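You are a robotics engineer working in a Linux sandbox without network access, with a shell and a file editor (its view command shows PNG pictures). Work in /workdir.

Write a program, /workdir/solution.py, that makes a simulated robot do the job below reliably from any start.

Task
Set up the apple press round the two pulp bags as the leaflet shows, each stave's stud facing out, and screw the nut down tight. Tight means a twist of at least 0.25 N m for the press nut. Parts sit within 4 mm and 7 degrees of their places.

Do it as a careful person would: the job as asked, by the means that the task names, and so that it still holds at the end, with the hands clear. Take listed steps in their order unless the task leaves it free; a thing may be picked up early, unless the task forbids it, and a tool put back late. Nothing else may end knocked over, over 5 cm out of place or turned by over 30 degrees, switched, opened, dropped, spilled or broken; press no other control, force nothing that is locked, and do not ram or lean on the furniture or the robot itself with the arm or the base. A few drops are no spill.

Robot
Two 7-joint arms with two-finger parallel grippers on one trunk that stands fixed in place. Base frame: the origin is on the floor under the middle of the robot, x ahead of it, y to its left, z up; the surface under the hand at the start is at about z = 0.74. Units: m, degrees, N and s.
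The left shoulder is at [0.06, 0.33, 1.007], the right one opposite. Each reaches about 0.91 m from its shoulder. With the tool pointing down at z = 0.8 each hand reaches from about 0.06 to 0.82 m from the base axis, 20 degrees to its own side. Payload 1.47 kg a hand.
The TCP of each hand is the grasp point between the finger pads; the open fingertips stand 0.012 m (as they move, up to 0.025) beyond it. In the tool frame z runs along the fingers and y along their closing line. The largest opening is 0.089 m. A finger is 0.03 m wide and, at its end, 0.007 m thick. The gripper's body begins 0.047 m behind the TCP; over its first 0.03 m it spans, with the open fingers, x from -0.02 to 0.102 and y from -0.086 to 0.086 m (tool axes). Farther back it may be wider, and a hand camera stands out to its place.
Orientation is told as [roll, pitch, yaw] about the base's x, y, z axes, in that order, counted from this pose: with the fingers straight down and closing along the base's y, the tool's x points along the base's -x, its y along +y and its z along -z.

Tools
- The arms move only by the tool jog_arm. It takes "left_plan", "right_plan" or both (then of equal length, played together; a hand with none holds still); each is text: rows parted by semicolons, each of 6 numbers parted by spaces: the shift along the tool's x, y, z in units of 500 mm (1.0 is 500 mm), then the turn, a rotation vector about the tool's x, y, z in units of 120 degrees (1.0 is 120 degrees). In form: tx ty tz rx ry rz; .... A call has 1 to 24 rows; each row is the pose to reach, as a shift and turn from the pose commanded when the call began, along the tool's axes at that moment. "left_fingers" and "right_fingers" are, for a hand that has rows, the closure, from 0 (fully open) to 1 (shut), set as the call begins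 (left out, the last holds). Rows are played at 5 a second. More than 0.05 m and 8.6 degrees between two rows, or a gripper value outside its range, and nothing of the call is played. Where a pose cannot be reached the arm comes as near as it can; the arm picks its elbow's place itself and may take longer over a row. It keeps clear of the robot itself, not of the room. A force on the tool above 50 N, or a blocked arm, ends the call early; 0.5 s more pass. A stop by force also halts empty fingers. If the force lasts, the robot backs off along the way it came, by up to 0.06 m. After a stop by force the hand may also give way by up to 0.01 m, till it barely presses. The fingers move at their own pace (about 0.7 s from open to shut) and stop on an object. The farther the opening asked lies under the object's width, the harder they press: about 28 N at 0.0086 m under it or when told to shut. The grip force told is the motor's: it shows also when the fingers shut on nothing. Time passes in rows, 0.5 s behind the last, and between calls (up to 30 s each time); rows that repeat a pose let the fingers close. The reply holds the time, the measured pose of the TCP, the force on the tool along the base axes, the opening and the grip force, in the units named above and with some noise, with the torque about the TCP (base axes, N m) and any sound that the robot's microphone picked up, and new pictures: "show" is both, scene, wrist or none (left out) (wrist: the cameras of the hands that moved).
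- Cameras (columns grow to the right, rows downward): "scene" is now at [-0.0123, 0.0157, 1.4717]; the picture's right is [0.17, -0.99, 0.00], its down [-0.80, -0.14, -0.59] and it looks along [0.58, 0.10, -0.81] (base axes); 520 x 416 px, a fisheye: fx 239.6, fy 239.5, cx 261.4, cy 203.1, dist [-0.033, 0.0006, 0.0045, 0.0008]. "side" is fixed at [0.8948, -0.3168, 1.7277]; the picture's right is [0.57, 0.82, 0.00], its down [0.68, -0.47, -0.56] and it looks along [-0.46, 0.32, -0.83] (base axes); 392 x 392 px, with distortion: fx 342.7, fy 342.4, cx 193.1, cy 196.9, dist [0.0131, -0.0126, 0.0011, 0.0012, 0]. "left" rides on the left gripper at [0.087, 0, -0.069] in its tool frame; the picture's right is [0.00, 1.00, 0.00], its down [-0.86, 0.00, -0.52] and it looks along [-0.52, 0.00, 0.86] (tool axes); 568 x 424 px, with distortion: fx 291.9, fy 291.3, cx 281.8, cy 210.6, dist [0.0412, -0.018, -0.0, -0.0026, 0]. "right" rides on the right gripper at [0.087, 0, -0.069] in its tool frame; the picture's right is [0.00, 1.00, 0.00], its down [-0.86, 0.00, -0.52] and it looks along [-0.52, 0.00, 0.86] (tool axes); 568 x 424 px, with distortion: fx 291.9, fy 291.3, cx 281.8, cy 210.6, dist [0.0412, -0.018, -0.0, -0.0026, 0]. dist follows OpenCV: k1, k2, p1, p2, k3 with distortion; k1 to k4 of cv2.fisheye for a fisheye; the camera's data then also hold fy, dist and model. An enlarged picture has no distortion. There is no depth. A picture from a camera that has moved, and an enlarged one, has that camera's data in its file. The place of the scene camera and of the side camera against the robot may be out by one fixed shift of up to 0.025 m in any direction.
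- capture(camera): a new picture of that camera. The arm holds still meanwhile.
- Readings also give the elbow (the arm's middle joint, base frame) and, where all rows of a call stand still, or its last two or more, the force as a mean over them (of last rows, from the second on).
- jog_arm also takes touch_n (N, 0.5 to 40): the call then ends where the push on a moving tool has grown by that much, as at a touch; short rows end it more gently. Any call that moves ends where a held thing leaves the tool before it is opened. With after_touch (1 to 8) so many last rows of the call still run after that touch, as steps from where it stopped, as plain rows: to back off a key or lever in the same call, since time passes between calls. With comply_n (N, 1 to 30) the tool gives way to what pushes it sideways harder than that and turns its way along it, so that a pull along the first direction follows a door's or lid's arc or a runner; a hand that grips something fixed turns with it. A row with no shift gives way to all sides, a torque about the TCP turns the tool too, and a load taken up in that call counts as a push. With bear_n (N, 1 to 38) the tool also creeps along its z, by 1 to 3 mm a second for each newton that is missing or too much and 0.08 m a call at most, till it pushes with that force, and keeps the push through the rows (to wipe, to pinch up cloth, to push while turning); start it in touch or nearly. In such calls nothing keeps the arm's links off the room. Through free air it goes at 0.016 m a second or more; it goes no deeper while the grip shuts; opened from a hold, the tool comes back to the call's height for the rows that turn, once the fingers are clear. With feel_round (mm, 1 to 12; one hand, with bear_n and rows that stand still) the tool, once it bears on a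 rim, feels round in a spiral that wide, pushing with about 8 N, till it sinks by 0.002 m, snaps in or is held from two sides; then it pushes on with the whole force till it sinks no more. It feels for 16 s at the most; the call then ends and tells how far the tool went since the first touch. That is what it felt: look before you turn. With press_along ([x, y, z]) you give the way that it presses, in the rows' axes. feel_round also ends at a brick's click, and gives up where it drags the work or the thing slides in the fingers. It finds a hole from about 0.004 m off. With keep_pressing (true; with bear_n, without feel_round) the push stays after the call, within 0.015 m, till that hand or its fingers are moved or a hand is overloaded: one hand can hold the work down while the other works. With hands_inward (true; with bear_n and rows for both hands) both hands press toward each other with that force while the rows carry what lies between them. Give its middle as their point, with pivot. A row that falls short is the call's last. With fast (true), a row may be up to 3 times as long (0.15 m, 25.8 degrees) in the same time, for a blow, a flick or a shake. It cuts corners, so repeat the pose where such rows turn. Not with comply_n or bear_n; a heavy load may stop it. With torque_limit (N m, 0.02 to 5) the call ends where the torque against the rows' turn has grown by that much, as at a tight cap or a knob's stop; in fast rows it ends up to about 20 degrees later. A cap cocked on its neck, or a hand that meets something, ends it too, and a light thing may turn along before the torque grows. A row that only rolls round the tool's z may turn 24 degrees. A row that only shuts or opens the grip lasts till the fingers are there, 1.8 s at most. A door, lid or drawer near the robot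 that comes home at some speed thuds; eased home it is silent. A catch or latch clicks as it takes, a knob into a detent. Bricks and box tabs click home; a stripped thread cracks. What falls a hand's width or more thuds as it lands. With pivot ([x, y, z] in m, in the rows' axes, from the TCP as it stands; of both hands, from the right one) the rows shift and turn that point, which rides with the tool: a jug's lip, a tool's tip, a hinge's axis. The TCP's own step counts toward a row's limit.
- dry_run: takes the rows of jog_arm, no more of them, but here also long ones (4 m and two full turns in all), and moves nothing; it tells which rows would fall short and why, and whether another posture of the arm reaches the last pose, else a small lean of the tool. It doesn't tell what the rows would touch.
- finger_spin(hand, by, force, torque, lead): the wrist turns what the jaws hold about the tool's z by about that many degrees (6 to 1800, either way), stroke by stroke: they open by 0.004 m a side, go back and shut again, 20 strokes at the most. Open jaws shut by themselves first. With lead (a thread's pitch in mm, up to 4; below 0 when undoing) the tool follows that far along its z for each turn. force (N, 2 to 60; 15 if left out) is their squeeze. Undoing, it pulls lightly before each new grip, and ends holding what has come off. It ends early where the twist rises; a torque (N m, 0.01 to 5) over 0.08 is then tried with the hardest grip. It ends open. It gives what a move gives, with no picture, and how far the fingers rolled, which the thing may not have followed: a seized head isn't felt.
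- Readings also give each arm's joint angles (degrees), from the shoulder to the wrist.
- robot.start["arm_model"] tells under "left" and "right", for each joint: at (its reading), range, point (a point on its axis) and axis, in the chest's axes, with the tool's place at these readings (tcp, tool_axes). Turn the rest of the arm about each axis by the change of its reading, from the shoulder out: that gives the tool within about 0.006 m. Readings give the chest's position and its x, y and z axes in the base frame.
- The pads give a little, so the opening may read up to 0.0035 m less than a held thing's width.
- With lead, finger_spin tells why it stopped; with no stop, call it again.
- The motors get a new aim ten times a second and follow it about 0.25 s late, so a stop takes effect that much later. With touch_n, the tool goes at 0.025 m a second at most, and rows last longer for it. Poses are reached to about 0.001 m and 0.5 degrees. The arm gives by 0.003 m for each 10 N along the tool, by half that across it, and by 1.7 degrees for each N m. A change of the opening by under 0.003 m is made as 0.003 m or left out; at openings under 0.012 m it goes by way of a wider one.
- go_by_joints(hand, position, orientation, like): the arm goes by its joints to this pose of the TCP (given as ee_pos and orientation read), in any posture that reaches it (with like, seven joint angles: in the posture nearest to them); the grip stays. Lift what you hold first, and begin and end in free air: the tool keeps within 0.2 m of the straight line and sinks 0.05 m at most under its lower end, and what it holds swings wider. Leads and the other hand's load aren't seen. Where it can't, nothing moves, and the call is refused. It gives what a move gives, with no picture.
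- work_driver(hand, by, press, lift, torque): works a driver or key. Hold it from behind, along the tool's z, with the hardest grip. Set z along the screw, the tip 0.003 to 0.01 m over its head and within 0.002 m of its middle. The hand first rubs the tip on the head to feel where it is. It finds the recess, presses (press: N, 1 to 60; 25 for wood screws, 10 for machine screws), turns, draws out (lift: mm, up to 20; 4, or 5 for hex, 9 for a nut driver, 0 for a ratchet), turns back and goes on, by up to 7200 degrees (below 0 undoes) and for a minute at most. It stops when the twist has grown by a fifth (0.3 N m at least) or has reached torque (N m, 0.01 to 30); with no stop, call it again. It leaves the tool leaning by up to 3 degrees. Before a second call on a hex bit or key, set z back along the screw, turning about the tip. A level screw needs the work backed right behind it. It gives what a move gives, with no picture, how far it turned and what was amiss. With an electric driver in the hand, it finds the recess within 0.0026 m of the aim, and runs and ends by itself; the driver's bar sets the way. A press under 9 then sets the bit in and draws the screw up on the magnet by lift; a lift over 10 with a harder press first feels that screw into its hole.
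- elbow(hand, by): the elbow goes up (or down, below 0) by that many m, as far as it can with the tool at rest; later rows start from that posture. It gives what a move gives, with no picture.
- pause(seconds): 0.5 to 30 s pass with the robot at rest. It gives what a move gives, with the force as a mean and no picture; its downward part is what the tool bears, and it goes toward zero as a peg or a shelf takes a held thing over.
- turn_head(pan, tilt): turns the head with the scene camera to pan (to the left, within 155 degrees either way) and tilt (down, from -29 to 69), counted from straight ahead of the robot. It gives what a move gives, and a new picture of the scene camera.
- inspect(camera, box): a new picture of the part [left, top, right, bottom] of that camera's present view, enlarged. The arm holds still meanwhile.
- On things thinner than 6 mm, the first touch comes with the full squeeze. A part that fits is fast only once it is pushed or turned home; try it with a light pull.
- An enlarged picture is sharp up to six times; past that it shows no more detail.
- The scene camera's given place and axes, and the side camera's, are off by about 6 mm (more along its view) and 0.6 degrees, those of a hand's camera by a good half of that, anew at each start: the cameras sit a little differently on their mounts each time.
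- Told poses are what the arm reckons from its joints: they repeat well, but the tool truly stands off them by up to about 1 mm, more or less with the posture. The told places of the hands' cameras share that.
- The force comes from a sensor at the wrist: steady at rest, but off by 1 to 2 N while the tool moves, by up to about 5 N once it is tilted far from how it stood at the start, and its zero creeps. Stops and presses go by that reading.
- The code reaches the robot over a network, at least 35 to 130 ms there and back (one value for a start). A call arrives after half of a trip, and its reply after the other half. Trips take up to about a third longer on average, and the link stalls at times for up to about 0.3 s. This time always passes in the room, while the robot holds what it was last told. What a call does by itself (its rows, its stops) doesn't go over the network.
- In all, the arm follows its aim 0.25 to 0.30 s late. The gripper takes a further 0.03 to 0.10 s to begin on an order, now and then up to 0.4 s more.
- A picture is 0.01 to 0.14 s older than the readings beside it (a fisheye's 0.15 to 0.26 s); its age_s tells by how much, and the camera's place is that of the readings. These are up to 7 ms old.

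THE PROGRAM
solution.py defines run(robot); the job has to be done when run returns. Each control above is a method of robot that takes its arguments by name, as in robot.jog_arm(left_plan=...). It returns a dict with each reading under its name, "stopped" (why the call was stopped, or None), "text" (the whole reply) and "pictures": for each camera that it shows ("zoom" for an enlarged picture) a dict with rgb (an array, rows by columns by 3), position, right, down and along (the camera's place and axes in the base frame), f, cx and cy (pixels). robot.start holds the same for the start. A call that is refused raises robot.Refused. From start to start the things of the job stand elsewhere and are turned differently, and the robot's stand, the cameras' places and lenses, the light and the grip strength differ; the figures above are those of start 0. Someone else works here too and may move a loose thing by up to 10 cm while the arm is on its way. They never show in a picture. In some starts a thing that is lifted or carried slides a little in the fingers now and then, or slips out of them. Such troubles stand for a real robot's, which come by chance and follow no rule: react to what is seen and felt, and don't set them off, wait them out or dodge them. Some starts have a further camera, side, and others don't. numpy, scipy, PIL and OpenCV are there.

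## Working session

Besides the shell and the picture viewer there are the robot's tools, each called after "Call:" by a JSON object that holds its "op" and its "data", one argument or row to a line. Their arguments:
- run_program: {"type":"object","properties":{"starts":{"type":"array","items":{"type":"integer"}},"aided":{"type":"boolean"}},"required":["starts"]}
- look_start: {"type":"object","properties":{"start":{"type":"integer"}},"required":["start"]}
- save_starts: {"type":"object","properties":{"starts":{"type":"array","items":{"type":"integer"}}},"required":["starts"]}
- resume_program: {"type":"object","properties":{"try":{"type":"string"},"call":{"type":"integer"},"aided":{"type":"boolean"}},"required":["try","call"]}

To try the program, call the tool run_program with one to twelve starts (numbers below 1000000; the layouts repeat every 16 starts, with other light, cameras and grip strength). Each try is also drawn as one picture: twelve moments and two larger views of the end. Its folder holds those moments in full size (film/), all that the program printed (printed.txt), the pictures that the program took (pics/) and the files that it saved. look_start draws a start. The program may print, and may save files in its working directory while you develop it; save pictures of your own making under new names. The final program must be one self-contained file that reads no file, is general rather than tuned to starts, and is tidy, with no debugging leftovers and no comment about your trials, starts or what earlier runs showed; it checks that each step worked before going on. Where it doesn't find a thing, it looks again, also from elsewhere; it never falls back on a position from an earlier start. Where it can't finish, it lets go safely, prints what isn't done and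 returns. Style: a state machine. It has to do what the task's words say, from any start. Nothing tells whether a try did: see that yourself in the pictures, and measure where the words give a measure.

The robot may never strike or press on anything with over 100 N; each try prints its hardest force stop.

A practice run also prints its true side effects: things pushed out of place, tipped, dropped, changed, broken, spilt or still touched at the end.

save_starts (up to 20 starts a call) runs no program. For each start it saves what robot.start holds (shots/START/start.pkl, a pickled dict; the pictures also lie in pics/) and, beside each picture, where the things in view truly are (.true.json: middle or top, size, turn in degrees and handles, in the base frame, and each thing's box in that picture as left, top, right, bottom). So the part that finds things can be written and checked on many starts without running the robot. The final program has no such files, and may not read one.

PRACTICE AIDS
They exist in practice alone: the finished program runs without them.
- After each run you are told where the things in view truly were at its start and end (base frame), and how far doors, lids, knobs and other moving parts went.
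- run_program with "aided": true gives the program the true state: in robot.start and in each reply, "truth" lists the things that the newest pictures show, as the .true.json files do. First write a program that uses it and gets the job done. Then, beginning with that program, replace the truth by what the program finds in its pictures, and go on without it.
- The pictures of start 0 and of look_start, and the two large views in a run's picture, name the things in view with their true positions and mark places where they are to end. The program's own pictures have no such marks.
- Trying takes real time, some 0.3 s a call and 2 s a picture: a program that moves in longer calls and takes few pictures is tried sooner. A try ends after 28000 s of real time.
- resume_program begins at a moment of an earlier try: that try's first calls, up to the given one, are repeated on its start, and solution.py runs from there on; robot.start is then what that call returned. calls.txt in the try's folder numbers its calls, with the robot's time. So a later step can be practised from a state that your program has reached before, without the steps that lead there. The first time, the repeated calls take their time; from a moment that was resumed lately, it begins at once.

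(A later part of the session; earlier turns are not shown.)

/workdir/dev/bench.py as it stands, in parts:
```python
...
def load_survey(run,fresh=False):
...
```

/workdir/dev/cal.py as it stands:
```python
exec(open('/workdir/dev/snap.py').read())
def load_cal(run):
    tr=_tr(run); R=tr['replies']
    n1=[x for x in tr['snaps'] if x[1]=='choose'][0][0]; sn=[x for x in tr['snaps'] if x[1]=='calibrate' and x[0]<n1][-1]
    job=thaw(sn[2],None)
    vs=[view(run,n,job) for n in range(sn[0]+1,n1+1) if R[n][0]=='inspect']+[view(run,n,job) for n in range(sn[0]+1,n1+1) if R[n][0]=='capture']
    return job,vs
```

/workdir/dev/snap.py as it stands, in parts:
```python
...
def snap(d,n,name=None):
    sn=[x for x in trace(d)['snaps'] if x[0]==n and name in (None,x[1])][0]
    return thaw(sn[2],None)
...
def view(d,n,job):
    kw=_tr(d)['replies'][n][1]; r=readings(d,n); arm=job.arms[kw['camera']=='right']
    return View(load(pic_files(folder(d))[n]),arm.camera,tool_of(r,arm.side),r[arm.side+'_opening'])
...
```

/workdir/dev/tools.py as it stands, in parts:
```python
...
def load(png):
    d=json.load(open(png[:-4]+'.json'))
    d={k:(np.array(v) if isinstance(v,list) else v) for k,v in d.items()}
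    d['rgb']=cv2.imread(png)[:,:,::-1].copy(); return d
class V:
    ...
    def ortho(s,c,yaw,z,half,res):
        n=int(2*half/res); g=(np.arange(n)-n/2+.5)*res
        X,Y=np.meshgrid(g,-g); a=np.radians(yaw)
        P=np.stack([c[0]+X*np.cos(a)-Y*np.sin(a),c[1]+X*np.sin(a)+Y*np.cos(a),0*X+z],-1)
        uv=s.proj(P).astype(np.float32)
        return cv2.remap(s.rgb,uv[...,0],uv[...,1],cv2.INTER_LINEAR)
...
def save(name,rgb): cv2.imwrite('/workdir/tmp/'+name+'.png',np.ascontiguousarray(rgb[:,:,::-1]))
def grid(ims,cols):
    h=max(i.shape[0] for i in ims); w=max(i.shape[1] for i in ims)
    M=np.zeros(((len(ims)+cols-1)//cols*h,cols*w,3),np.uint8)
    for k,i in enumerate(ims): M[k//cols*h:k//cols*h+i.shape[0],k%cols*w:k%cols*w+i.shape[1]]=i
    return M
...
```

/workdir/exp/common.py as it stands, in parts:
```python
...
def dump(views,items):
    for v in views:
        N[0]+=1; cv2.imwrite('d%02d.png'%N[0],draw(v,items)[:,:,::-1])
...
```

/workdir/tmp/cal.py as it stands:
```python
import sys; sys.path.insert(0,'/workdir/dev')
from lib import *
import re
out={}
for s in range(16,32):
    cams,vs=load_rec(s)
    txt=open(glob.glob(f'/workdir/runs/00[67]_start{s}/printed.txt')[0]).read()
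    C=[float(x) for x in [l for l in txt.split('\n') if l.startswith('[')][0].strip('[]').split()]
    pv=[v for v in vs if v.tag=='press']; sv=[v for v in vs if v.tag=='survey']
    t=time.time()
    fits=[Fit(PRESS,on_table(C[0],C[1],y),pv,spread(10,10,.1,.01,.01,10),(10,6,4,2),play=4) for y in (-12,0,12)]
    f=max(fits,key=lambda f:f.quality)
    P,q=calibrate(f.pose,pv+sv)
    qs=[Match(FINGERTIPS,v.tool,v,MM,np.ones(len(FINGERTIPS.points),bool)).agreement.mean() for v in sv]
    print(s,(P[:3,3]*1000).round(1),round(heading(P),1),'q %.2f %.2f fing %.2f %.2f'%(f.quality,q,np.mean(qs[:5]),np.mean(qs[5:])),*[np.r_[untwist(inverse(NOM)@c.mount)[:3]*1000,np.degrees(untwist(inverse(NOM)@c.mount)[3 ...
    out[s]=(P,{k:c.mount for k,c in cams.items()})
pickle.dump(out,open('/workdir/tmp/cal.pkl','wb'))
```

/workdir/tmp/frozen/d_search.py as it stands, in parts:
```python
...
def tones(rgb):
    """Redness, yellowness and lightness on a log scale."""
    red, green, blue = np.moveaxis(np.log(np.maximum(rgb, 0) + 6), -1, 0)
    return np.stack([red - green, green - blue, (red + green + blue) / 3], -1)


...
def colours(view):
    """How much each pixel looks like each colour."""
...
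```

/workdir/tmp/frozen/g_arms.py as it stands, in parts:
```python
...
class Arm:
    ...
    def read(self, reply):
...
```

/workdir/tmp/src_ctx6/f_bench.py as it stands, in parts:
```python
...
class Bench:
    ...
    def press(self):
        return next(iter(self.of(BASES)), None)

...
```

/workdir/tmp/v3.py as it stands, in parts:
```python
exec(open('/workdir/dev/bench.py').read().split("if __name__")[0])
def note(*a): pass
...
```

View /workdir/tmp/a.png

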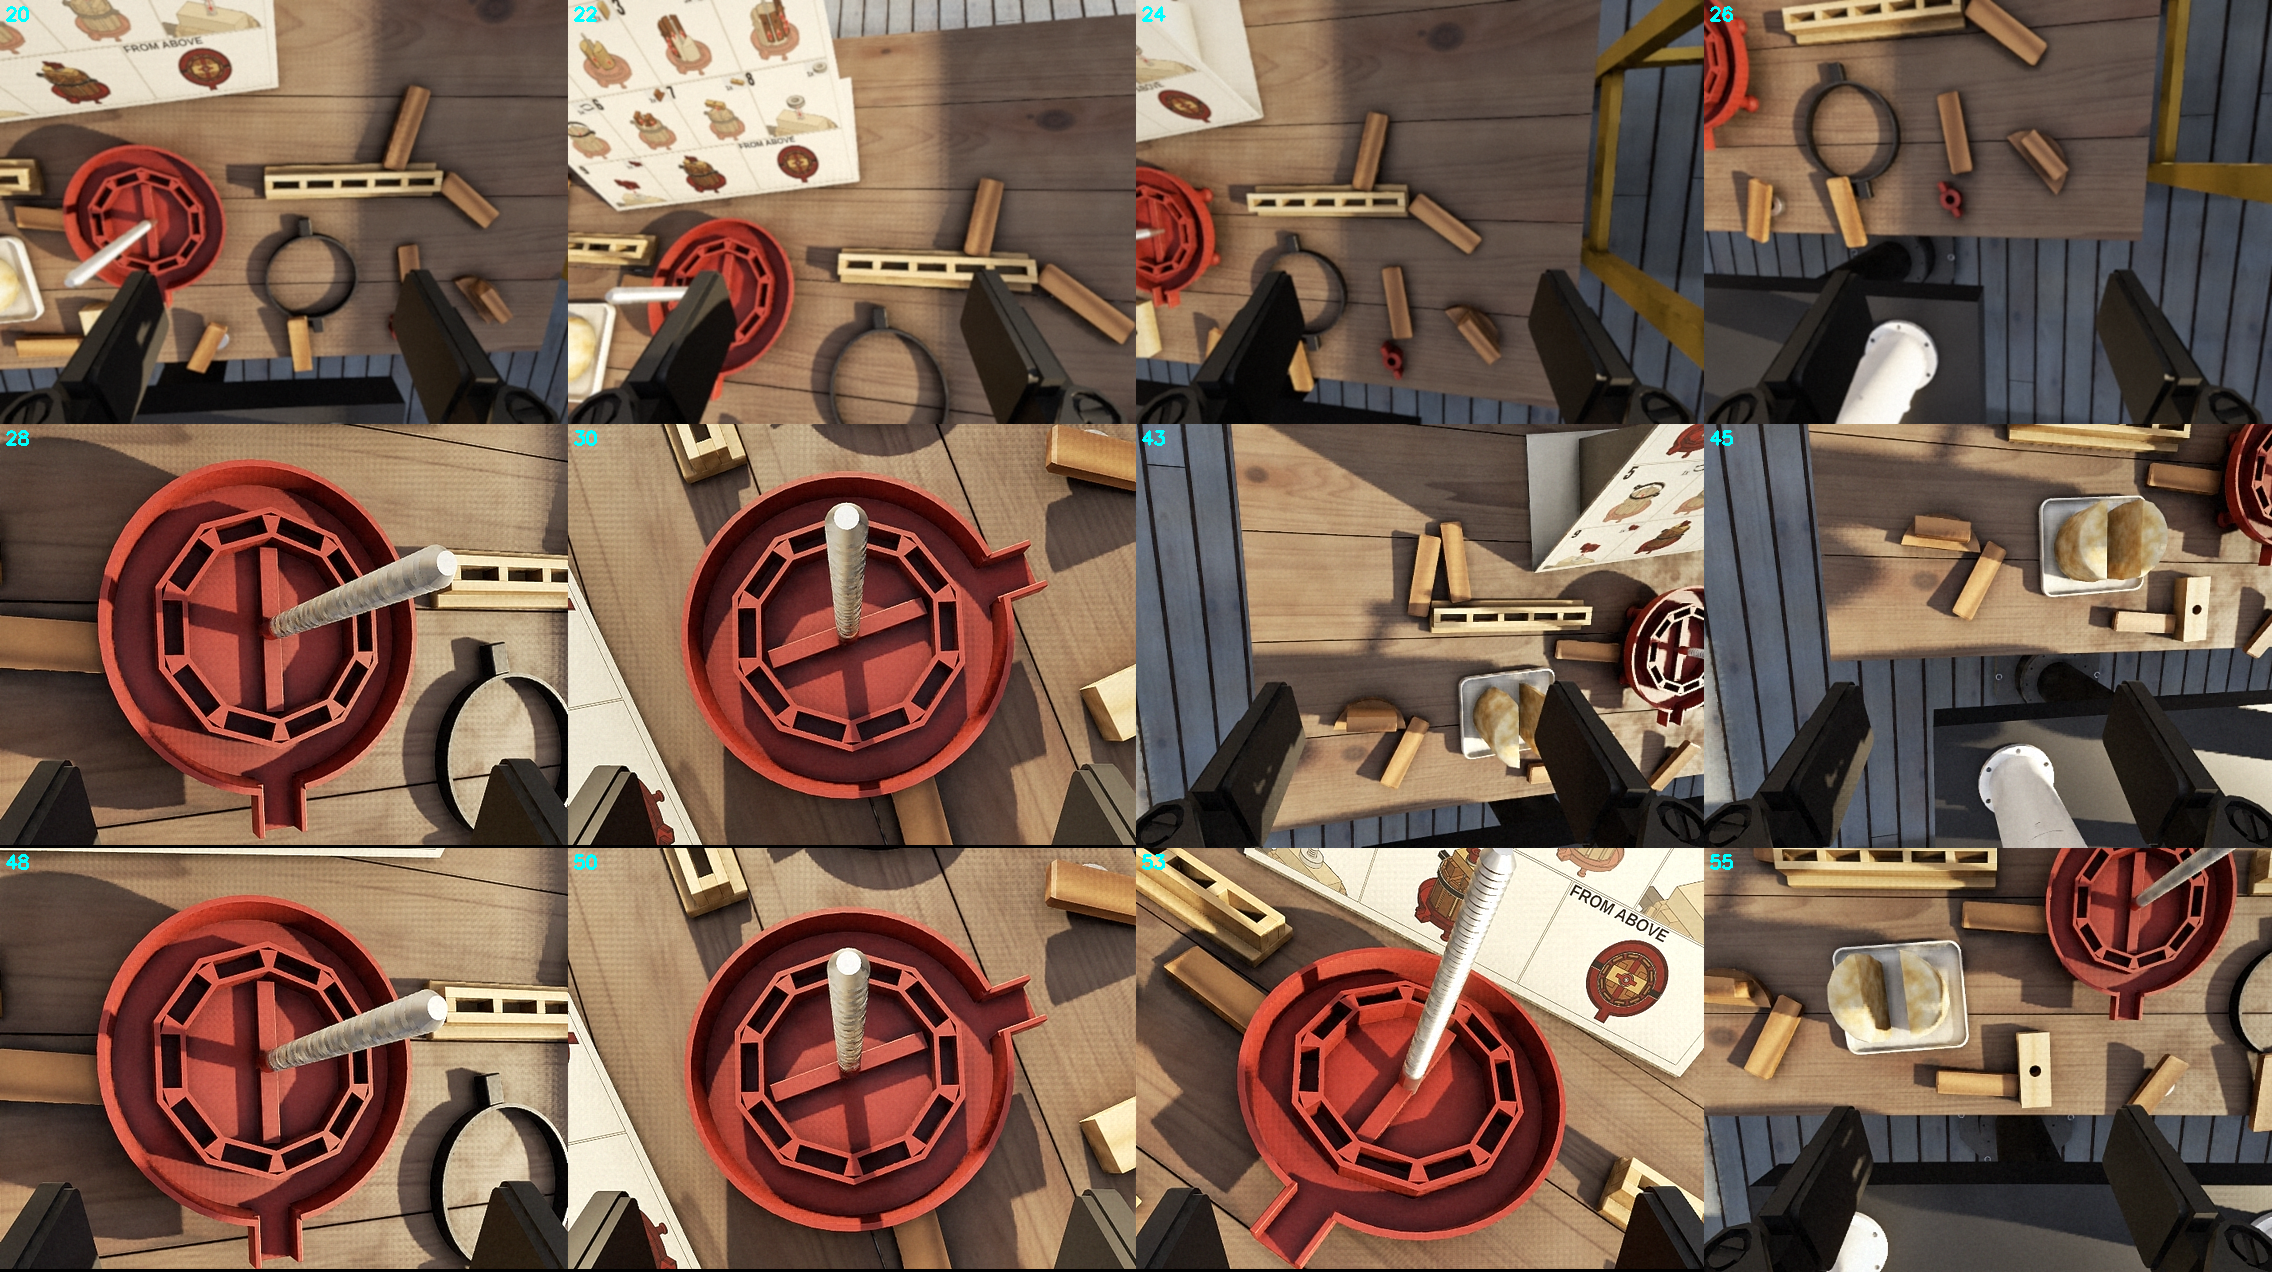

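```bash
cd /workdir && cat dev/lib.py dev/bench.py dev/benchall.sh; grep -n "found\|calibrate" runs/041_start313/log.txt | cut -c1-170 | head -40
```

```text
import glob, sys, pickle, json, time
sys.path.insert(0,'/workdir/dev')
for f in sorted(glob.glob(__import__('os').environ.get('SRC','/workdir/src')+'/[a-y]_*.py')): exec(compile(open(f).read(),f,'exec'))
from tools import save, grid, load
R0=np.diag([-1.,1,-1])
def tool_of(r,side): return pose(Rotation.from_euler('xyz',r[side+'_orientation'],degrees=True).as_matrix()@R0,r[side+'_ee_pos'])
NOM=pose(np.array([[0,1,0],[-0.8556,0,-0.5176],[-0.5176,0,0.8556]]).T,[0.087,0,-0.069])
def told_of(p): return pose(Rotation.from_matrix(np.column_stack([p['right'],p['down'],p['along']])).as_matrix(),p['position'])
def load_rec(s):
    rec=pickle.load(open(glob.glob(f'/workdir/runs/00[67]_start{s}/rec.pkl')[0],'rb'))
    cams={}; vs=[]
    for r in rec:
        T=told_of(r['pic'])@inverse(NOM)
        if r['side'] not in cams: cams[r['side']]=Camera(r['pic'],T)
        v=View(r['pic'],cams[r['side']],T,0.0889); v.side=r['side']; v.tag=r['tag']; vs.append(v)
    return cams,vs
def truth(s):
    th={}
    for f in glob.glob(f'/workdir/shots/{s%16}/pics/*.true.json'):
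        for t in json.load(open(f))['things']: th[(t['name'],tuple(t['centre']))]=t
    return list(th.values())
def draw(im,view,shape,T,col=(0,255,255),scale=1,blockers=(),r=1.0):
    ok=visible_edges(shape,T,view,blockers)
    for p in view.project(place(T,shape.points[ok]))[0]:
        p=(p+.5)*scale-.5
        cv2.circle(im,(int(p[0]*16),int(p[1]*16)),int(16*r),col,-1,cv2.LINE_AA,4)
    return im
def load_cal(s):
    cal=pickle.load(open('/workdir/tmp/cal.pkl','rb'))
    cams,vs=load_rec(s)
    for k in cams: cams[k].mount=cal[s][1][k]
    return cal[s][0],cams,vs
def onz(v,uv,z):
    d=v.pose[:3,:3]@np.r_[(np.array(uv,float)-v.centre)/v.f,1]; e=v.pose[:3,3]
    return e+d*(z-e[2])/d[2]
def tri(vs,uvs):
    M=np.zeros((3,3));b=np.zeros(3)
    for v,uv in zip(vs,uvs):
        d=unit(v.pose[:3,:3]@np.r_[(np.array(uv,float)-v.centre)/v.f,1]);Q=np.eye(3)-np.outer(d,d);M+=Q;b+=Q@v.pose[:3,3]
    P=np.linalg.solve(M,b); return P,np.array([np.linalg.norm(v.project(P)[0]-uv) for v,uv in zip(vs,uvs)])
def crop(v,P,half,scale):
    u=v.project(np.array(P))[0].round().astype(int)
    M=np.array([[scale,0,(half-u[0]+.5)*scale-.5],[0,scale,(half-u[1]+.5)*scale-.5]],float)
    return cv2.warpAffine(v.rgb,M,(2*half*scale,2*half*scale),flags=cv2.INTER_CUBIC),M
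def cropdraw(v,P,half,scale,items,r=1.0):
    im,M=crop(v,P,half,scale)
    for shape,T in items:
        ok=visible_edges(shape,T,v,())
        for p in v.project(place(T,shape.points[ok]))[0]:
            p=M@np.r_[p,1]; cv2.circle(im,(int(p[0]*16),int(p[1]*16)),int(16*r),(0,255,255),-1,cv2.LINE_AA,4)
    return im
def edges_of(*pieces): return joined(*[hull_edges(p) for p in pieces])
def pfit(build,p0,Ts,viewsets,names=None,reaches=(4,3,2,1.5,1,1),step=3.0,allowed=None,prior=5.0,blockers=None):
    """build(p)->(pieces,edges); poses Ts (one per view set) and parameters fitted together"""
    p=np.array(p0,float); Ts=list(Ts); n=len(p)
    allowed=spread(5,5,.01,.001,.001,5) if allowed is None else allowed
    for reach in reaches:
        pcs,ed=build(p); sh=Shape(pcs,ed,step)
        cnt=[len(spaced(a,b,step)) for a,b,_,_ in ed]
        def pts(q): return np.vstack([a+(np.arange(c)[:,None]+.5)/c*(b-a) for (a,b,_,_),c in zip(build(q)[1],cnt)])*MM
        D=np.stack([(pts(p+0.01*e)-sh.points)/0.01 for e in np.eye(n)],-1)
        ms=[];maps=[]
        for k,(T,vs) in enumerate(zip(Ts,viewsets)):
            for v in vs:
                seen=visible_edges(sh,T,v,blockers[k] if blockers else ())
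                if seen.sum()<4: continue
                m=Match(sh,T,v,reach*MM,seen)
                rows=np.zeros((len(m.gaps),n+6*len(Ts)))
                rows[:,:n]=np.einsum('ni,nij->nj',m.rows[:,:3],D[seen]); rows[:,n+6*k:n+6*k+6]=m.rows
                m.rows=rows; ms.append(m); maps.append(np.eye(rows.shape[1]))
        x=d=solve_matches(ms,maps,np.r_[np.full(n,prior),np.tile(allowed,len(Ts))],np.zeros(n+6*len(Ts)))
        p+=x[:n]; Ts=[T@twist(x[n+6*k:n+6*k+6]) for k,T in enumerate(Ts)]
    print(dict(zip(names or range(n),p.round(2).tolist())),'doubt',d[:n].round(2),'q %.2f'%np.concatenate([m.agreement for m in ms]).mean())
    return p,Ts,Shape(*build(p),step)
def ortho(vs,x0,x1,y0,y1,res,z=0.74,mode='median'):
    xs=np.arange(x1,x0,-res); ys=np.arange(y1,y0,-res)
    G=np.stack(np.broadcast_arrays(xs[:,None],ys[None,:],z),-1)
    out=[]
    for v in vs:
        u,d=v.project(G); im=sample(v.rgb.astype(np.float32),u)
        ok=(u>1).all(-1)&(u<v.size-2).all(-1)&(d>0)
        if v.tag=='survey': ok&=(u[...,1]<265)
        im[~ok]=np.nan; out.append(im)
    import warnings
    with warnings.catch_warnings():
        warnings.simplefilter('ignore'); return np.nan_to_num(np.nanmedian(out,0)).astype(np.uint8)
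"""bench.py RUN...: detection on recorded first surveys (recalibrated, cached)"""
exec(open('/workdir/dev/cal.py').read())
NM={'pulp bag':'bag','press hoop':'hoop','bridge block':'bridge'}
def load_survey(run,fresh=False):
    job,vs=load_cal(run); tr=_tr(run); R=tr['replies']
    cams=[a.camera for a in job.arms]; f=f'/workdir/tmp/cal_{run}.pkl'
    if fresh or not os.path.exists(f):
        press,q=calibrate(job.bench.press.pose,vs)
        pickle.dump((press,q,[c.mount for c in cams]),open(f,'wb'))
    press,q,mounts=pickle.load(open(f,'rb'))
    for c,m in zip(cams,mounts): c.mount=m
    wide=[v for v in vs if abs(v.f-v.camera.f)<1]
    for c in cams: c.learn_colours([v for v in wide if v.camera is c])
    st=int(run.split('start')[1])
    return press,wide,truth(st)
def detect(run):
    press,wide,th=load_survey(run)
    b=Bench(); b.press.pose=press; mid=b.press.pose[:3,3]+.03*X; t0=time.process_time()
    b.survey(wide,mid[:2]-[.38,.7],mid[:2]+[.38,.7])
    return b,wide,th,time.process_time()-t0
if __name__=='__main__':
    def note(*a): pass
    for run in sys.argv[1:]:
        b,wide,th,cpu=detect(run); out=[]
        for k in KINDS[1:]:
            if b.missing(k): out.append(f'MISSING {k.name} {b.missing(k)}')
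        qs=[]
        for p in b.parts[1:]:
            f=Fit(p.shape,p.pose,best_views(wide,p.middle,6),spread(1,1,1,.5,.5,.5),(1.5,1),b.bodies(p)); c=coverage(p.shape,p.pose,p.kind.colour,best_views(wide,p.middle,6),b.bodies(p))
            ts=[t for t in th if NM.get(t['name'],t['name'])==p.kind.name]
            if ts:
                d=min(np.linalg.norm(np.array(t['centre'])-p.middle) for t in ts)
                if d>.008: out.append(f'OFF {p.kind.name} {(p.middle*1000).round()} {d*1000:.0f}')
            if f.quality<.7 or c<.5: qs.append(f'{p.kind.name[:4]} {f.quality*100:.0f}/{c*100:.0f}')
        print(run[:3],run[9:],f'{cpu:.0f}s',*out,'|',*qs,flush=True)
        pickle.dump([(p.kind.name,p.pose) for p in b.parts],open(f'/workdir/tmp/found_{run}.pkl','wb'))
#!/bin/bash
cd /workdir; export OMP_NUM_THREADS=1
ls runs | grep "${1:-^032\|^030\|^029\|^014}" | xargs -P 2 -n 3 python3 dev/bench.py 2>&1 | sort
3:   calibrate 0.837 [535.55 -50.6  740.43] 0.012 [ 0.4 -1.1  0.2  0.1  0.1  0.1] [-0.   3.9  4.7 -0.1 -0.2  0.3]
4:   found press:1 leafl:1 rack:2 bag:0 tray:1 bridg:1 hoop:1 washe:0 nut:1 half :1 stave:8 MISSING bag,washer,half plate,stave
12:   found press:1 leafl:1 rack:2 bag:1 tray:1 bridg:1 hoop:1 washe:0 nut:1 half :2 stave:8 MISSING bag,washer,stave
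36:   found press:1 leafl:1 rack:2 bag:2 tray:1 bridg:1 hoop:1 washe:0 nut:1 half :2 stave:8 MISSING washer,stave
87:   REFUSED go_by_joints it found no way there; nothing moved
116:   REFUSED go_by_joints it found no way there; nothing moved
159:   REFUSED go_by_joints it found no way there; nothing moved
182:   REFUSED go_by_joints it found no way there; nothing moved
240:   REFUSED go_by_joints it found no way there; nothing moved
254:   found press:1 leafl:1 rack:2 bag:2 tray:1 bridg:1 hoop:1 washe:1 nut:1 half :1 stave:8 MISSING half plate,stave
260:   found press:1 leafl:1 rack:2 bag:2 tray:1 bridg:1 hoop:1 washe:1 nut:1 half :2 stave:9 MISSING stave
270:   REFUSED go_by_joints it found no way there; nothing moved
289:   found press:1 leafl:1 rack:2 bag:2 tray:1 bridg:1 hoop:1 washe:1 nut:1 half :2 stave:9 MISSING stave
296:   found press:1 leafl:1 rack:2 bag:2 tray:1 bridg:1 hoop:1 washe:1 nut:1 half :2 stave:9 MISSING stave
302:   found press:1 leafl:1 rack:2 bag:2 tray:1 bridg:1 hoop:1 washe:1 nut:1 half :1 stave:9 MISSING half plate,stave
307:   found press:1 leafl:1 rack:2 bag:2 tray:1 bridg:1 hoop:1 washe:1 nut:1 half :2 stave:9 MISSING stave
313:   found press:1 leafl:1 rack:2 bag:2 tray:1 bridg:1 hoop:1 washe:1 nut:1 half :2 stave:9 MISSING stave
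319:   found press:1 leafl:1 rack:2 bag:2 tray:1 bridg:1 hoop:1 washe:1 nut:1 half :2 stave:9 MISSING stave
327:   found press:1 leafl:1 rack:2 bag:2 tray:1 bridg:1 hoop:1 washe:1 nut:1 half :1 stave:9 MISSING half plate,stave
333:   found press:1 leafl:1 rack:2 bag:2 tray:1 bridg:1 hoop:1 washe:1 nut:1 half :2 stave:9 MISSING stave
340:   found press:1 leafl:1 rack:2 bag:2 tray:1 bridg:1 hoop:1 washe:1 nut:1 half :2 stave:9 MISSING stave
347:   found press:1 leafl:1 rack:2 bag:2 tray:1 bridg:1 hoop:1 washe:1 nut:1 half :2 stave:9 MISSING stave
353:   found press:1 leafl:1 rack:2 bag:2 tray:1 bridg:1 hoop:1 washe:1 nut:1 half :1 stave:9 MISSING half plate,stave
358:   found press:1 leafl:1 rack:2 bag:2 tray:1 bridg:1 hoop:1 washe:1 nut:1 half :1 stave:9 MISSING half plate,stave
363:   found press:1 leafl:1 rack:2 bag:2 tray:1 bridg:1 hoop:1 washe:1 nut:1 half :2 stave:9 MISSING stave
369:   found press:1 leafl:1 rack:2 bag:2 tray:1 bridg:1 hoop:1 washe:1 nut:1 half :2 stave:9 MISSING stave
377:   found press:1 leafl:1 rack:2 bag:2 tray:1 bridg:1 hoop:1 washe:1 nut:1 half :1 stave:9 MISSING half plate,stave
382:   found press:1 leafl:1 rack:2 bag:2 tray:1 bridg:1 hoop:1 washe:1 nut:1 half :2 stave:9 MISSING stave
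388:   found press:1 leafl:1 rack:2 bag:2 tray:1 bridg:1 hoop:1 washe:1 nut:1 half :2 stave:9 MISSING stave
394:   found press:1 leafl:1 rack:2 bag:2 tray:1 bridg:1 hoop:1 washe:1 nut:1 half :2 stave:9 MISSING stave
```

```bash
cd /workdir && cat > dev/maps.py <<'EOF'
"""maps.py RUN SNAPCALL n n ...: pictures beside their colour maps"""
exec(open('/workdir/dev/snap.py').read())
from tools import save,grid
run=sys.argv[1]; job=snap(run,int(sys.argv[2])); ims=[]
print([a.camera.table_tone for a in job.arms])
for n in map(int,sys.argv[3:]):
    v=view(run,n,job); c=colours(v).astype(np.float32)
    t=tones(v.smooth)-v.camera.table_tone
    ims+=[v.rgb,np.uint8(255*np.dstack([c[...,0],c[...,1],c[...,3]])),np.uint8(np.clip(128+np.dstack([t[...,1]]*3)*400,0,255)),np.uint8(np.clip(128+np.dstack([t[...,0]]*3)*400,0,255))]
save('a',cv2.resize(grid(ims,4),None,fx=.8,fy=.8,interpolation=cv2.INTER_AREA))
EOF
python3 dev/maps.py 041_start313 45 20 26 43 45
```

```text
[array([0.2 , 0.26, 4.93], dtype=float32), array([0.24, 0.27, 4.79], dtype=float32)]
```

View /workdir/tmp/a.png

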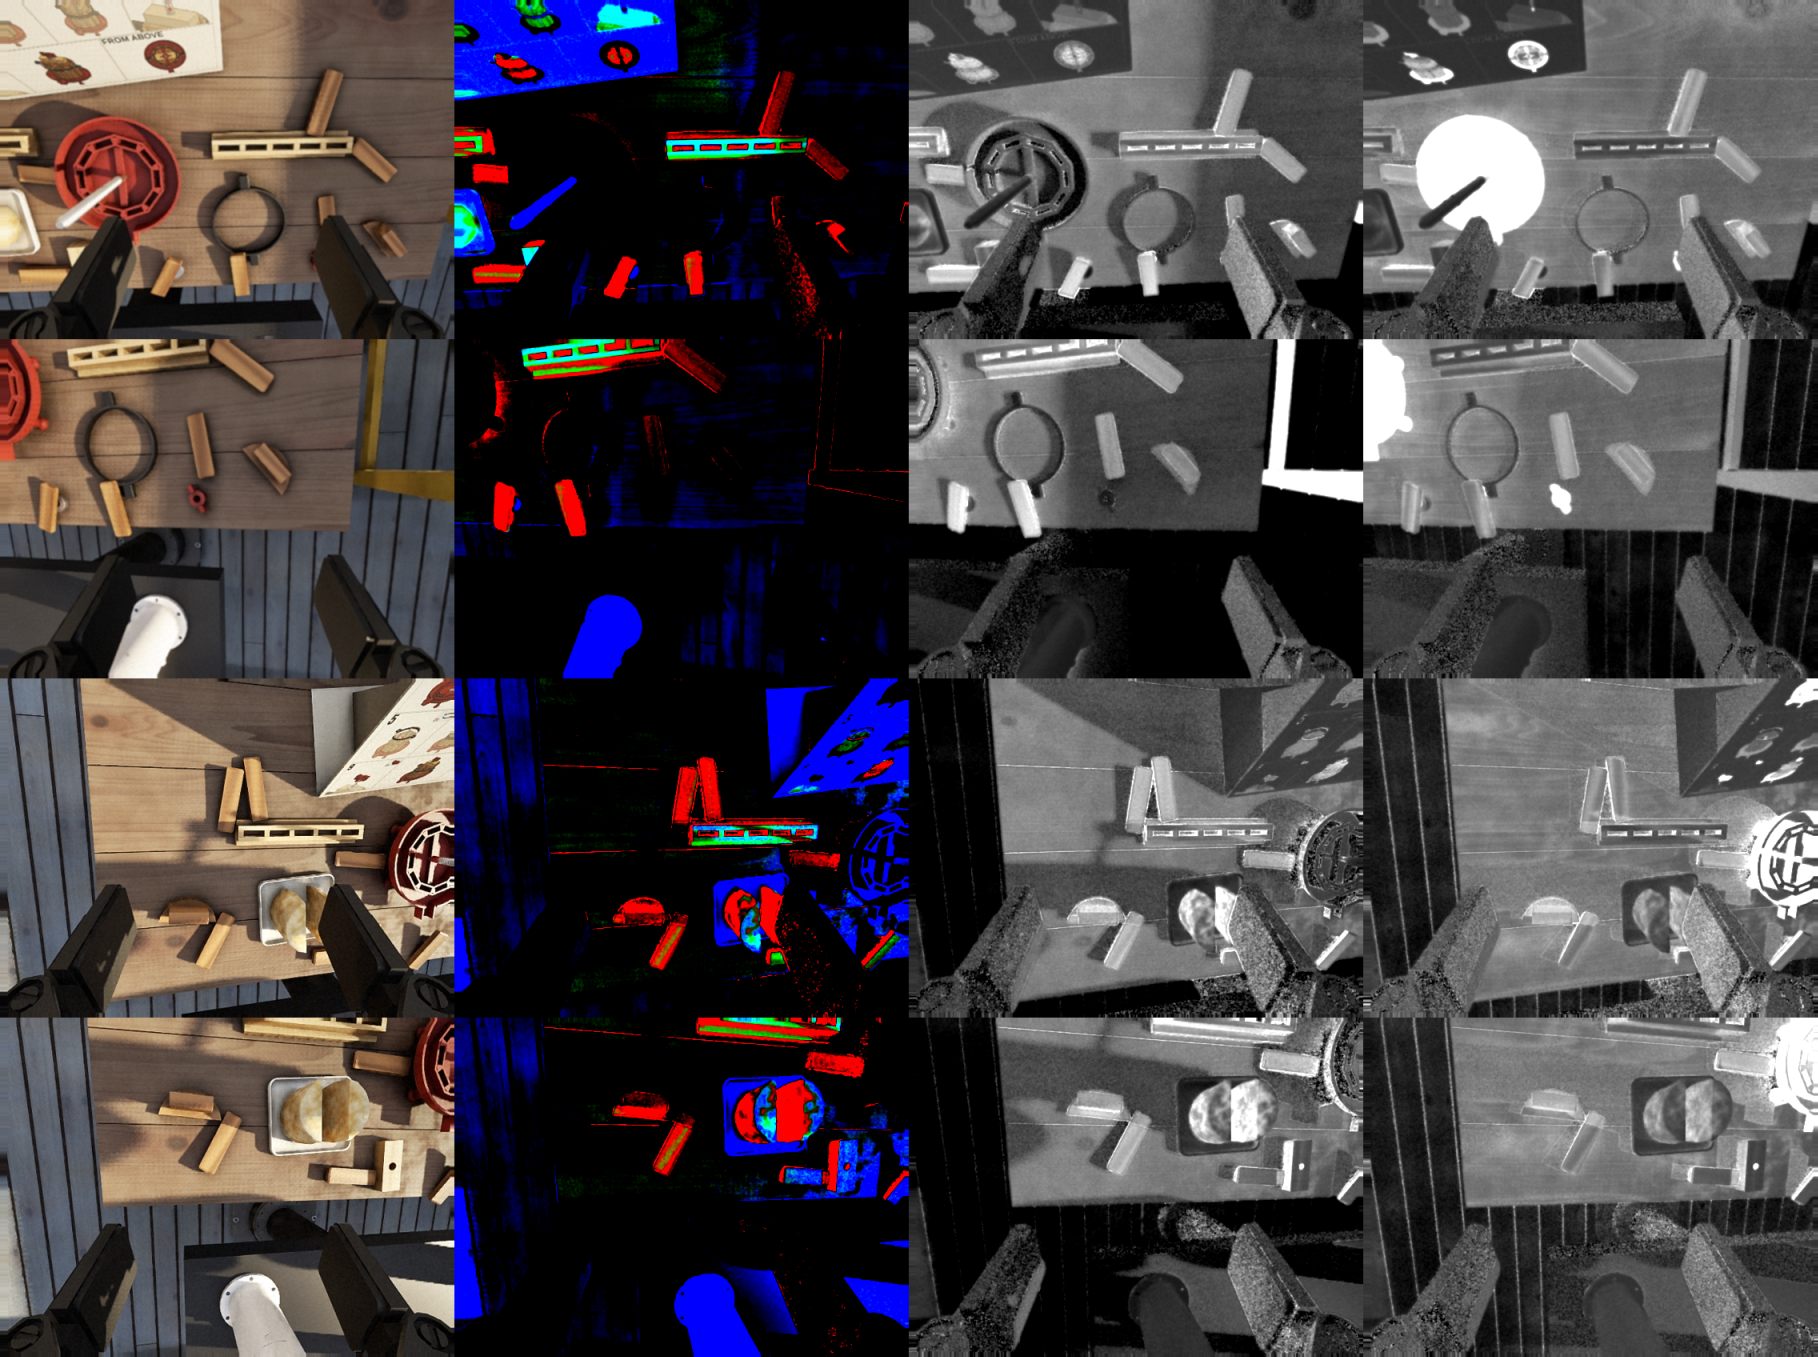

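```bash
cd /workdir && cat dev/cal.py; ls runs | tr '\n' ' '; ls tmp/cal_* | wc -l; du -sh runs; df -h /workdir | tail -1
```

```text
exec(open('/workdir/dev/snap.py').read())
def load_cal(run):
    tr=_tr(run); R=tr['replies']
    n1=[x for x in tr['snaps'] if x[1]=='choose'][0][0]; sn=[x for x in tr['snaps'] if x[1]=='calibrate' and x[0]<n1][-1]
    job=thaw(sn[2],None)
    vs=[view(run,n,job) for n in range(sn[0]+1,n1+1) if R[n][0]=='inspect']+[view(run,n,job) for n in range(sn[0]+1,n1+1) if R[n][0]=='capture']
    return job,vs
002_start0 003_start0 004_start0 005_start0 006_start16 006_start17 006_start18 006_start19 007_start20 007_start21 007_start22 007_start23 007_start24 007_start25 007_start26 007_start27 007_start28 007_start29 007_start30 007_start31 008_start0 009_start0 010_start0 011_start0 012_start0 012_start3 013_start3 014_start0 014_start5 015_start0 016_start0 017_start0 018_start0 019_start0 020_start0 021_start0 022_start0 023_start0 024_start0 025_start0 026_start0 027_start0 028_start0 029_start1 029_start2 030_start1 030_start2 031_start2 032_start100 032_start101 032_start102 032_start103 032_start104 032_start105 032_start106 032_start107 032_start108 032_start109 032_start110 032_start111 033_start208 033_start210 033_start211 033_start212 033_start214 033_start215 034_start209 034_start213 034_start216 034_start217 034_start218 034_start219 034_start220 034_start221 034_start222 034_start223 034_start226 034_start230 035_start223 036_start223 037_start213 037_start222 037_start224 037_start225 037_start227 037_start228 037_start232 037_start233 037_start238 037_start239 038_start300 038_start301 038_start302 038_start303 038_start304 038_start305 038_start306 038_start307 038_start308 038_start309 039_start304 040_start304 041_start310 041_start311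 041_start312 041_start313 041_start314 041_start315 041_start316 041_start317 041_start318 041_start319 15
3.5G	runs
/dev/vda        252G  5.2G   76G   7% /
```

```bash
cd /workdir && cat > dev/mosaics.py <<'EOF'
exec(open('/workdir/dev/bench.py').read().split("if __name__")[0])
def note(*a): pass
runs=sys.argv[1:]; ims=[]
for run in runs:
    try: press,wide,th=load_survey(run)
    except Exception as e: print(run,'ERR',repr(e)[:80]); continue
    for v in wide: v.tag='survey'
    c=press[:3,3]
    im=ortho(wide,c[0]-.27,c[0]+.27,c[1]-.62,c[1]+.62,.004)
    cv2.putText(im,run[9:],(3,14),0,.5,(0,255,255),1); ims.append(im)
pickle.dump(ims,open(f'/workdir/tmp/mos_{runs[0]}.pkl','wb'))
EOF
ls runs | grep "^032\|^033\|^034\|^037\|^038\|^041\|^030\|^014" | grep -v "037_start213\|037_start222" > tmp/surveys.txt; wc -l tmp/surveys.txt; rm -f tmp/mos_*; export OMP_NUM_THREADS=1; time (cat tmp/surveys.txt | xargs -P 2 -n 32 python3 dev/mosaics.py); python3 - <<'EOF'
import sys,glob,pickle; sys.path.insert(0,'/workdir/dev')
from tools import *
ims=sum((pickle.load(open(f,'rb')) for f in sorted(glob.glob('/workdir/tmp/mos_*'))),[])
save('a',grid(ims,6))
EOF
```

```text
62 tmp/surveys.txt
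014_start0 ERR AttributeError("'Job' object has no attribute 'idle_twist'")
014_start5 ERR AttributeError("'Job' object has no attribute 'idle_twist'")
034_start213 ERR FileNotFoundError(2, 'No such file or directory')
034_start222 ERR FileNotFoundError(2, 'No such file or directory')
real	1m30.489s
user	2m10.477s
sys	0m1.461s
```

View /workdir/tmp/a.png

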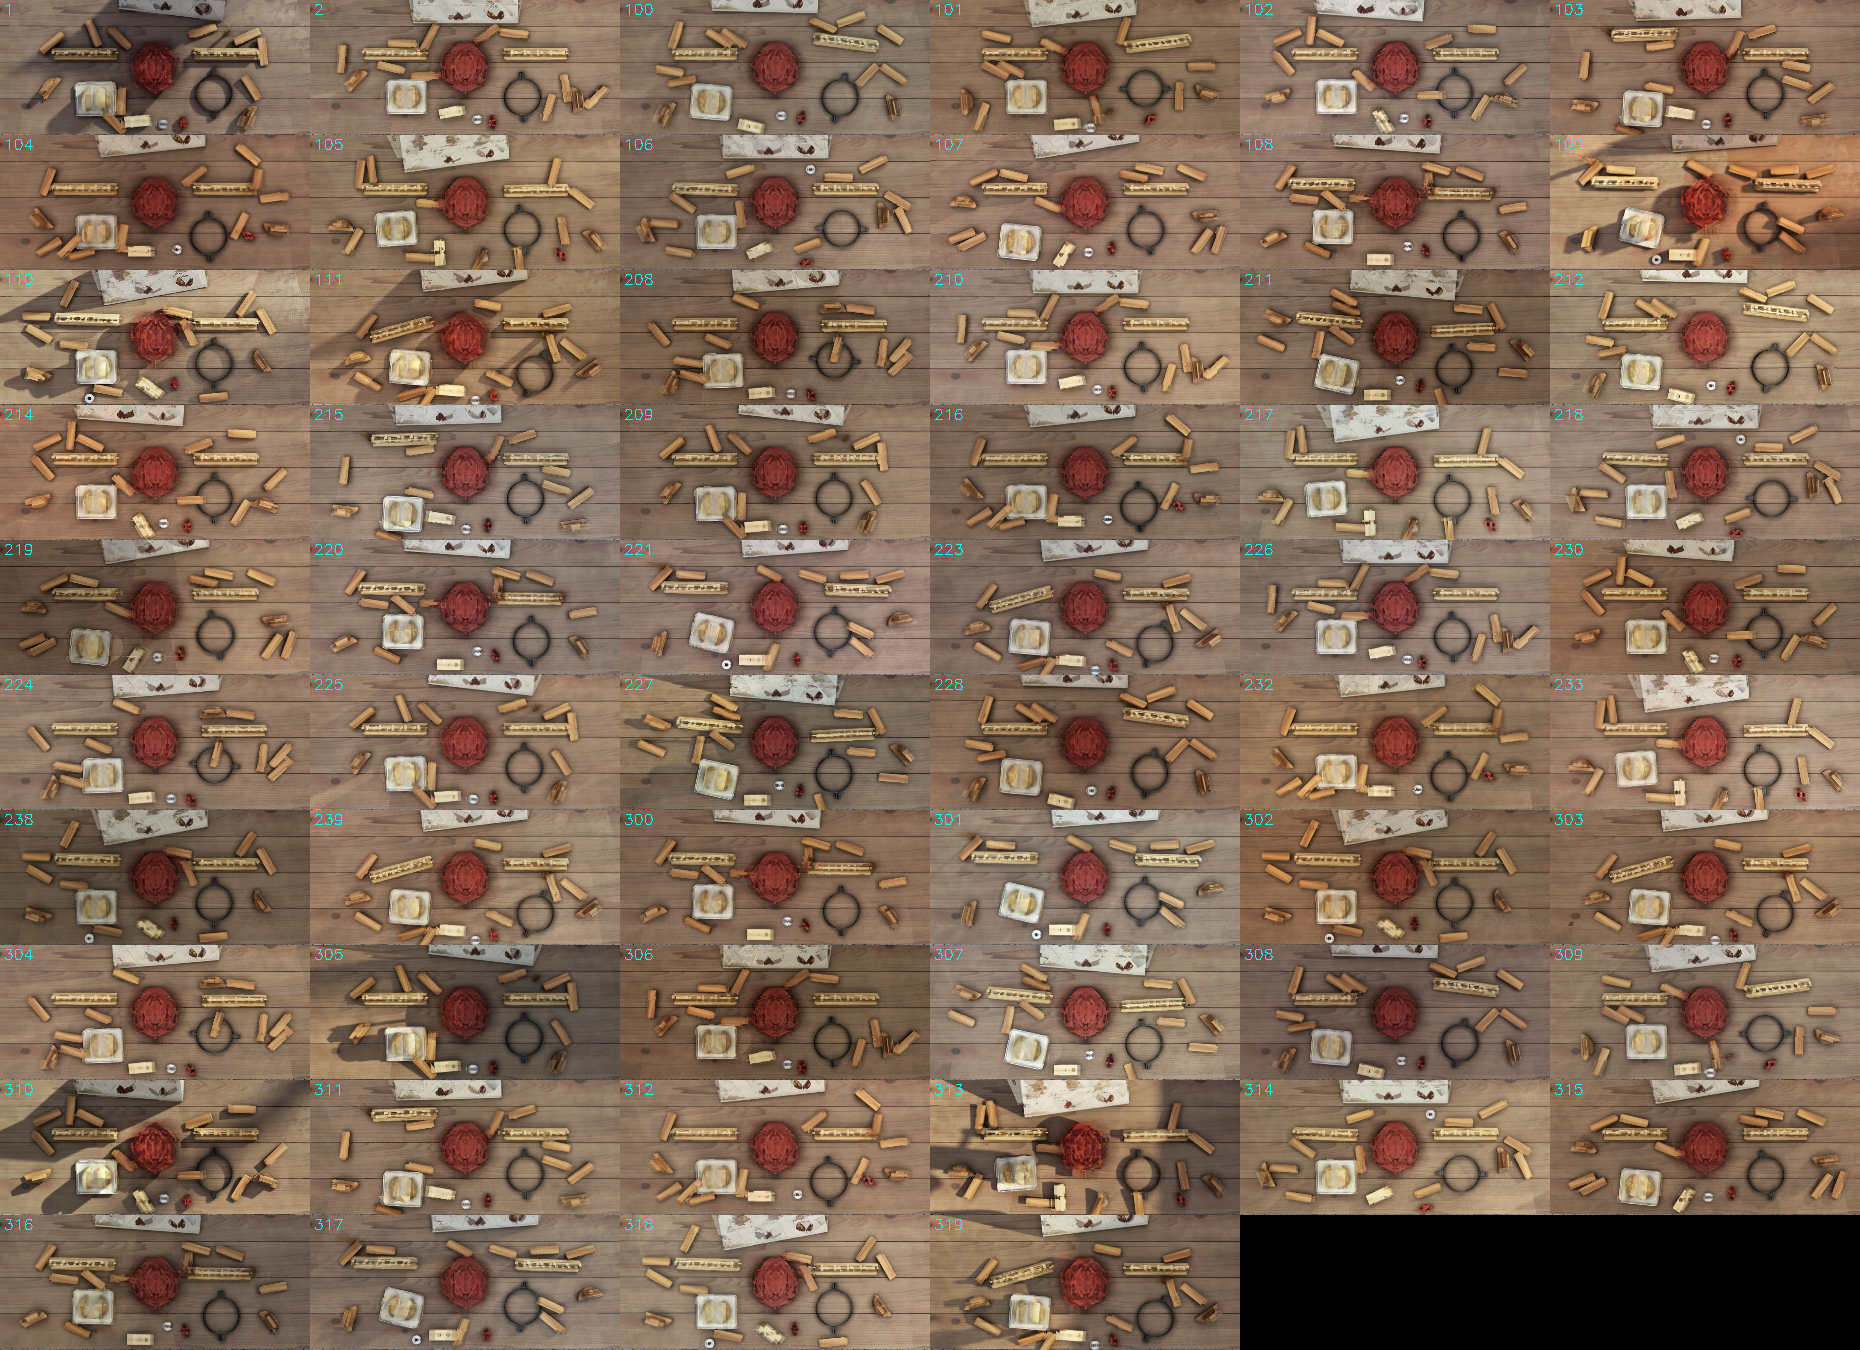

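Call:
{"op": "save_starts", "data": {
  "starts": [400,401,402,403,404,405,406,407,408,409,410,411,412,413,414,415,416,417,418,419]
}}

```text
shots/400: start.pkl, pics/000_scene.true.json, pics/000_right.true.json, pics/000_left.true.json, pics/000_side.true.json
shots/401: start.pkl, pics/000_scene.true.json, pics/000_right.true.json, pics/000_left.true.json, pics/000_side.true.json
shots/402: start.pkl, pics/000_scene.true.json, pics/000_right.true.json, pics/000_left.true.json, pics/000_side.true.json
shots/403: start.pkl, pics/000_scene.true.json, pics/000_right.true.json, pics/000_left.true.json, pics/000_side.true.json
shots/404: start.pkl, pics/000_scene.true.json, pics/000_right.true.json, pics/000_left.true.json, pics/000_side.true.json
shots/405: start.pkl, pics/000_scene.true.json, pics/000_right.true.json, pics/000_left.true.json, pics/000_side.true.json
shots/406: start.pkl, pics/000_scene.true.json, pics/000_right.true.json, pics/000_left.true.json, pics/000_side.true.json
shots/407: start.pkl, pics/000_scene.true.json, pics/000_right.true.json, pics/000_left.true.json, pics/000_side.true.json
shots/408: start.pkl, pics/000_scene.true.json, pics/000_right.true.json, pics/000_left.true.json, pics/000_side.true.json
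shots/409: start.pkl, pics/000_scene.true.json, pics/000_right.true.json, pics/000_left.true.json, pics/000_side.true.json
shots/410: start.pkl, pics/000_scene.true.json, pics/000_right.true.json, pics/000_left.true.json, pics/000_side.true.json
shots/411: start.pkl, pics/000_scene.true.json, pics/000_right.true.json, pics/000_left.true.json, pics/000_side.true.json
shots/412: start.pkl, pics/000_scene.true.json, pics/000_right.true.json, pics/000_left.true.json, pics/000_side.true.json
shots/413: start.pkl, pics/000_scene.true.json, pics/000_right.true.json, pics/000_left.true.json, pics/000_side.true.json
shots/414: start.pkl, pics/000_scene.true.json, pics/000_right.true.json, pics/000_left.true.json, pics/000_side.true.json
shots/415: start.pkl, pics/000_scene.true.json, pics/000_right.true.json, pics/000_left.true.json, pics/000_side.true.json
shots/416: start.pkl, pics/000_scene.true.json, pics/000_right.true.json, pics/000_left.true.json, pics/000_side.true.json
shots/417: start.pkl, pics/000_scene.true.json, pics/000_right.true.json, pics/000_left.true.json, pics/000_side.true.json
shots/418: start.pkl, pics/000_scene.true.json, pics/000_right.true.json, pics/000_left.true.json, pics/000_side.true.json
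shots/419: start.pkl, pics/000_scene.true.json, pics/000_right.true.json, pics/000_left.true.json, pics/000_side.true.json
```

Call:
{"op": "save_starts", "data": {
  "starts": [420,421,422,423,424,425,426,427,428,429,430,431,432,433,434,435,436,437,438,439]
}}

```text
shots/420: start.pkl, pics/000_scene.true.json, pics/000_right.true.json, pics/000_left.true.json, pics/000_side.true.json
shots/421: start.pkl, pics/000_scene.true.json, pics/000_right.true.json, pics/000_left.true.json, pics/000_side.true.json
shots/422: start.pkl, pics/000_scene.true.json, pics/000_right.true.json, pics/000_left.true.json, pics/000_side.true.json
shots/423: start.pkl, pics/000_scene.true.json, pics/000_right.true.json, pics/000_left.true.json, pics/000_side.true.json
shots/424: start.pkl, pics/000_scene.true.json, pics/000_right.true.json, pics/000_left.true.json, pics/000_side.true.json
shots/425: start.pkl, pics/000_scene.true.json, pics/000_right.true.json, pics/000_left.true.json, pics/000_side.true.json
shots/426: start.pkl, pics/000_scene.true.json, pics/000_right.true.json, pics/000_left.true.json, pics/000_side.true.json
shots/427: start.pkl, pics/000_scene.true.json, pics/000_right.true.json, pics/000_left.true.json, pics/000_side.true.json
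shots/428: start.pkl, pics/000_scene.true.json, pics/000_right.true.json, pics/000_left.true.json, pics/000_side.true.json
shots/429: start.pkl, pics/000_scene.true.json, pics/000_right.true.json, pics/000_left.true.json, pics/000_side.true.json
shots/430: start.pkl, pics/000_scene.true.json, pics/000_right.true.json, pics/000_left.true.json, pics/000_side.true.json
shots/431: start.pkl, pics/000_scene.true.json, pics/000_right.true.json, pics/000_left.true.json, pics/000_side.true.json
shots/432: start.pkl, pics/000_scene.true.json, pics/000_right.true.json, pics/000_left.true.json, pics/000_side.true.json
shots/433: start.pkl, pics/000_scene.true.json, pics/000_right.true.json, pics/000_left.true.json, pics/000_side.true.json
shots/434: start.pkl, pics/000_scene.true.json, pics/000_right.true.json, pics/000_left.true.json, pics/000_side.true.json
shots/435: start.pkl, pics/000_scene.true.json, pics/000_right.true.json, pics/000_left.true.json, pics/000_side.true.json
shots/436: start.pkl, pics/000_scene.true.json, pics/000_right.true.json, pics/000_left.true.json, pics/000_side.true.json
shots/437: start.pkl, pics/000_scene.true.json, pics/000_right.true.json, pics/000_left.true.json, pics/000_side.true.json
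shots/438: start.pkl, pics/000_scene.true.json, pics/000_right.true.json, pics/000_left.true.json, pics/000_side.true.json
shots/439: start.pkl, pics/000_scene.true.json, pics/000_right.true.json, pics/000_left.true.json, pics/000_side.true.json
```

Call:
{"op": "save_starts", "data": {
  "starts": [440,441,442,443,444,445,446,447,448,449,450,451,452,453,454,455,456,457,458,459]
}}

```text
shots/440: start.pkl, pics/000_scene.true.json, pics/000_right.true.json, pics/000_left.true.json, pics/000_side.true.json
shots/441: start.pkl, pics/000_scene.true.json, pics/000_right.true.json, pics/000_left.true.json, pics/000_side.true.json
shots/442: start.pkl, pics/000_scene.true.json, pics/000_right.true.json, pics/000_left.true.json, pics/000_side.true.json
shots/443: start.pkl, pics/000_scene.true.json, pics/000_right.true.json, pics/000_left.true.json, pics/000_side.true.json
shots/444: start.pkl, pics/000_scene.true.json, pics/000_right.true.json, pics/000_left.true.json, pics/000_side.true.json
shots/445: start.pkl, pics/000_scene.true.json, pics/000_right.true.json, pics/000_left.true.json, pics/000_side.true.json
shots/446: start.pkl, pics/000_scene.true.json, pics/000_right.true.json, pics/000_left.true.json, pics/000_side.true.json
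shots/447: start.pkl, pics/000_scene.true.json, pics/000_right.true.json, pics/000_left.true.json, pics/000_side.true.json
shots/448: start.pkl, pics/000_scene.true.json, pics/000_right.true.json, pics/000_left.true.json, pics/000_side.true.json
shots/449: start.pkl, pics/000_scene.true.json, pics/000_right.true.json, pics/000_left.true.json, pics/000_side.true.json
shots/450: start.pkl, pics/000_scene.true.json, pics/000_right.true.json, pics/000_left.true.json, pics/000_side.true.json
shots/451: start.pkl, pics/000_scene.true.json, pics/000_right.true.json, pics/000_left.true.json, pics/000_side.true.json
shots/452: start.pkl, pics/000_scene.true.json, pics/000_right.true.json, pics/000_left.true.json, pics/000_side.true.json
shots/453: start.pkl, pics/000_scene.true.json, pics/000_right.true.json, pics/000_left.true.json, pics/000_side.true.json
shots/454: start.pkl, pics/000_scene.true.json, pics/000_right.true.json, pics/000_left.true.json, pics/000_side.true.json
shots/455: start.pkl, pics/000_scene.true.json, pics/000_right.true.json, pics/000_left.true.json, pics/000_side.true.json
shots/456: start.pkl, pics/000_scene.true.json, pics/000_right.true.json, pics/000_left.true.json, pics/000_side.true.json
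shots/457: start.pkl, pics/000_scene.true.json, pics/000_right.true.json, pics/000_left.true.json, pics/000_side.true.json
shots/458: start.pkl, pics/000_scene.true.json, pics/000_right.true.json, pics/000_left.true.json, pics/000_side.true.json
shots/459: start.pkl, pics/000_scene.true.json, pics/000_right.true.json, pics/000_left.true.json, pics/000_side.true.json
```

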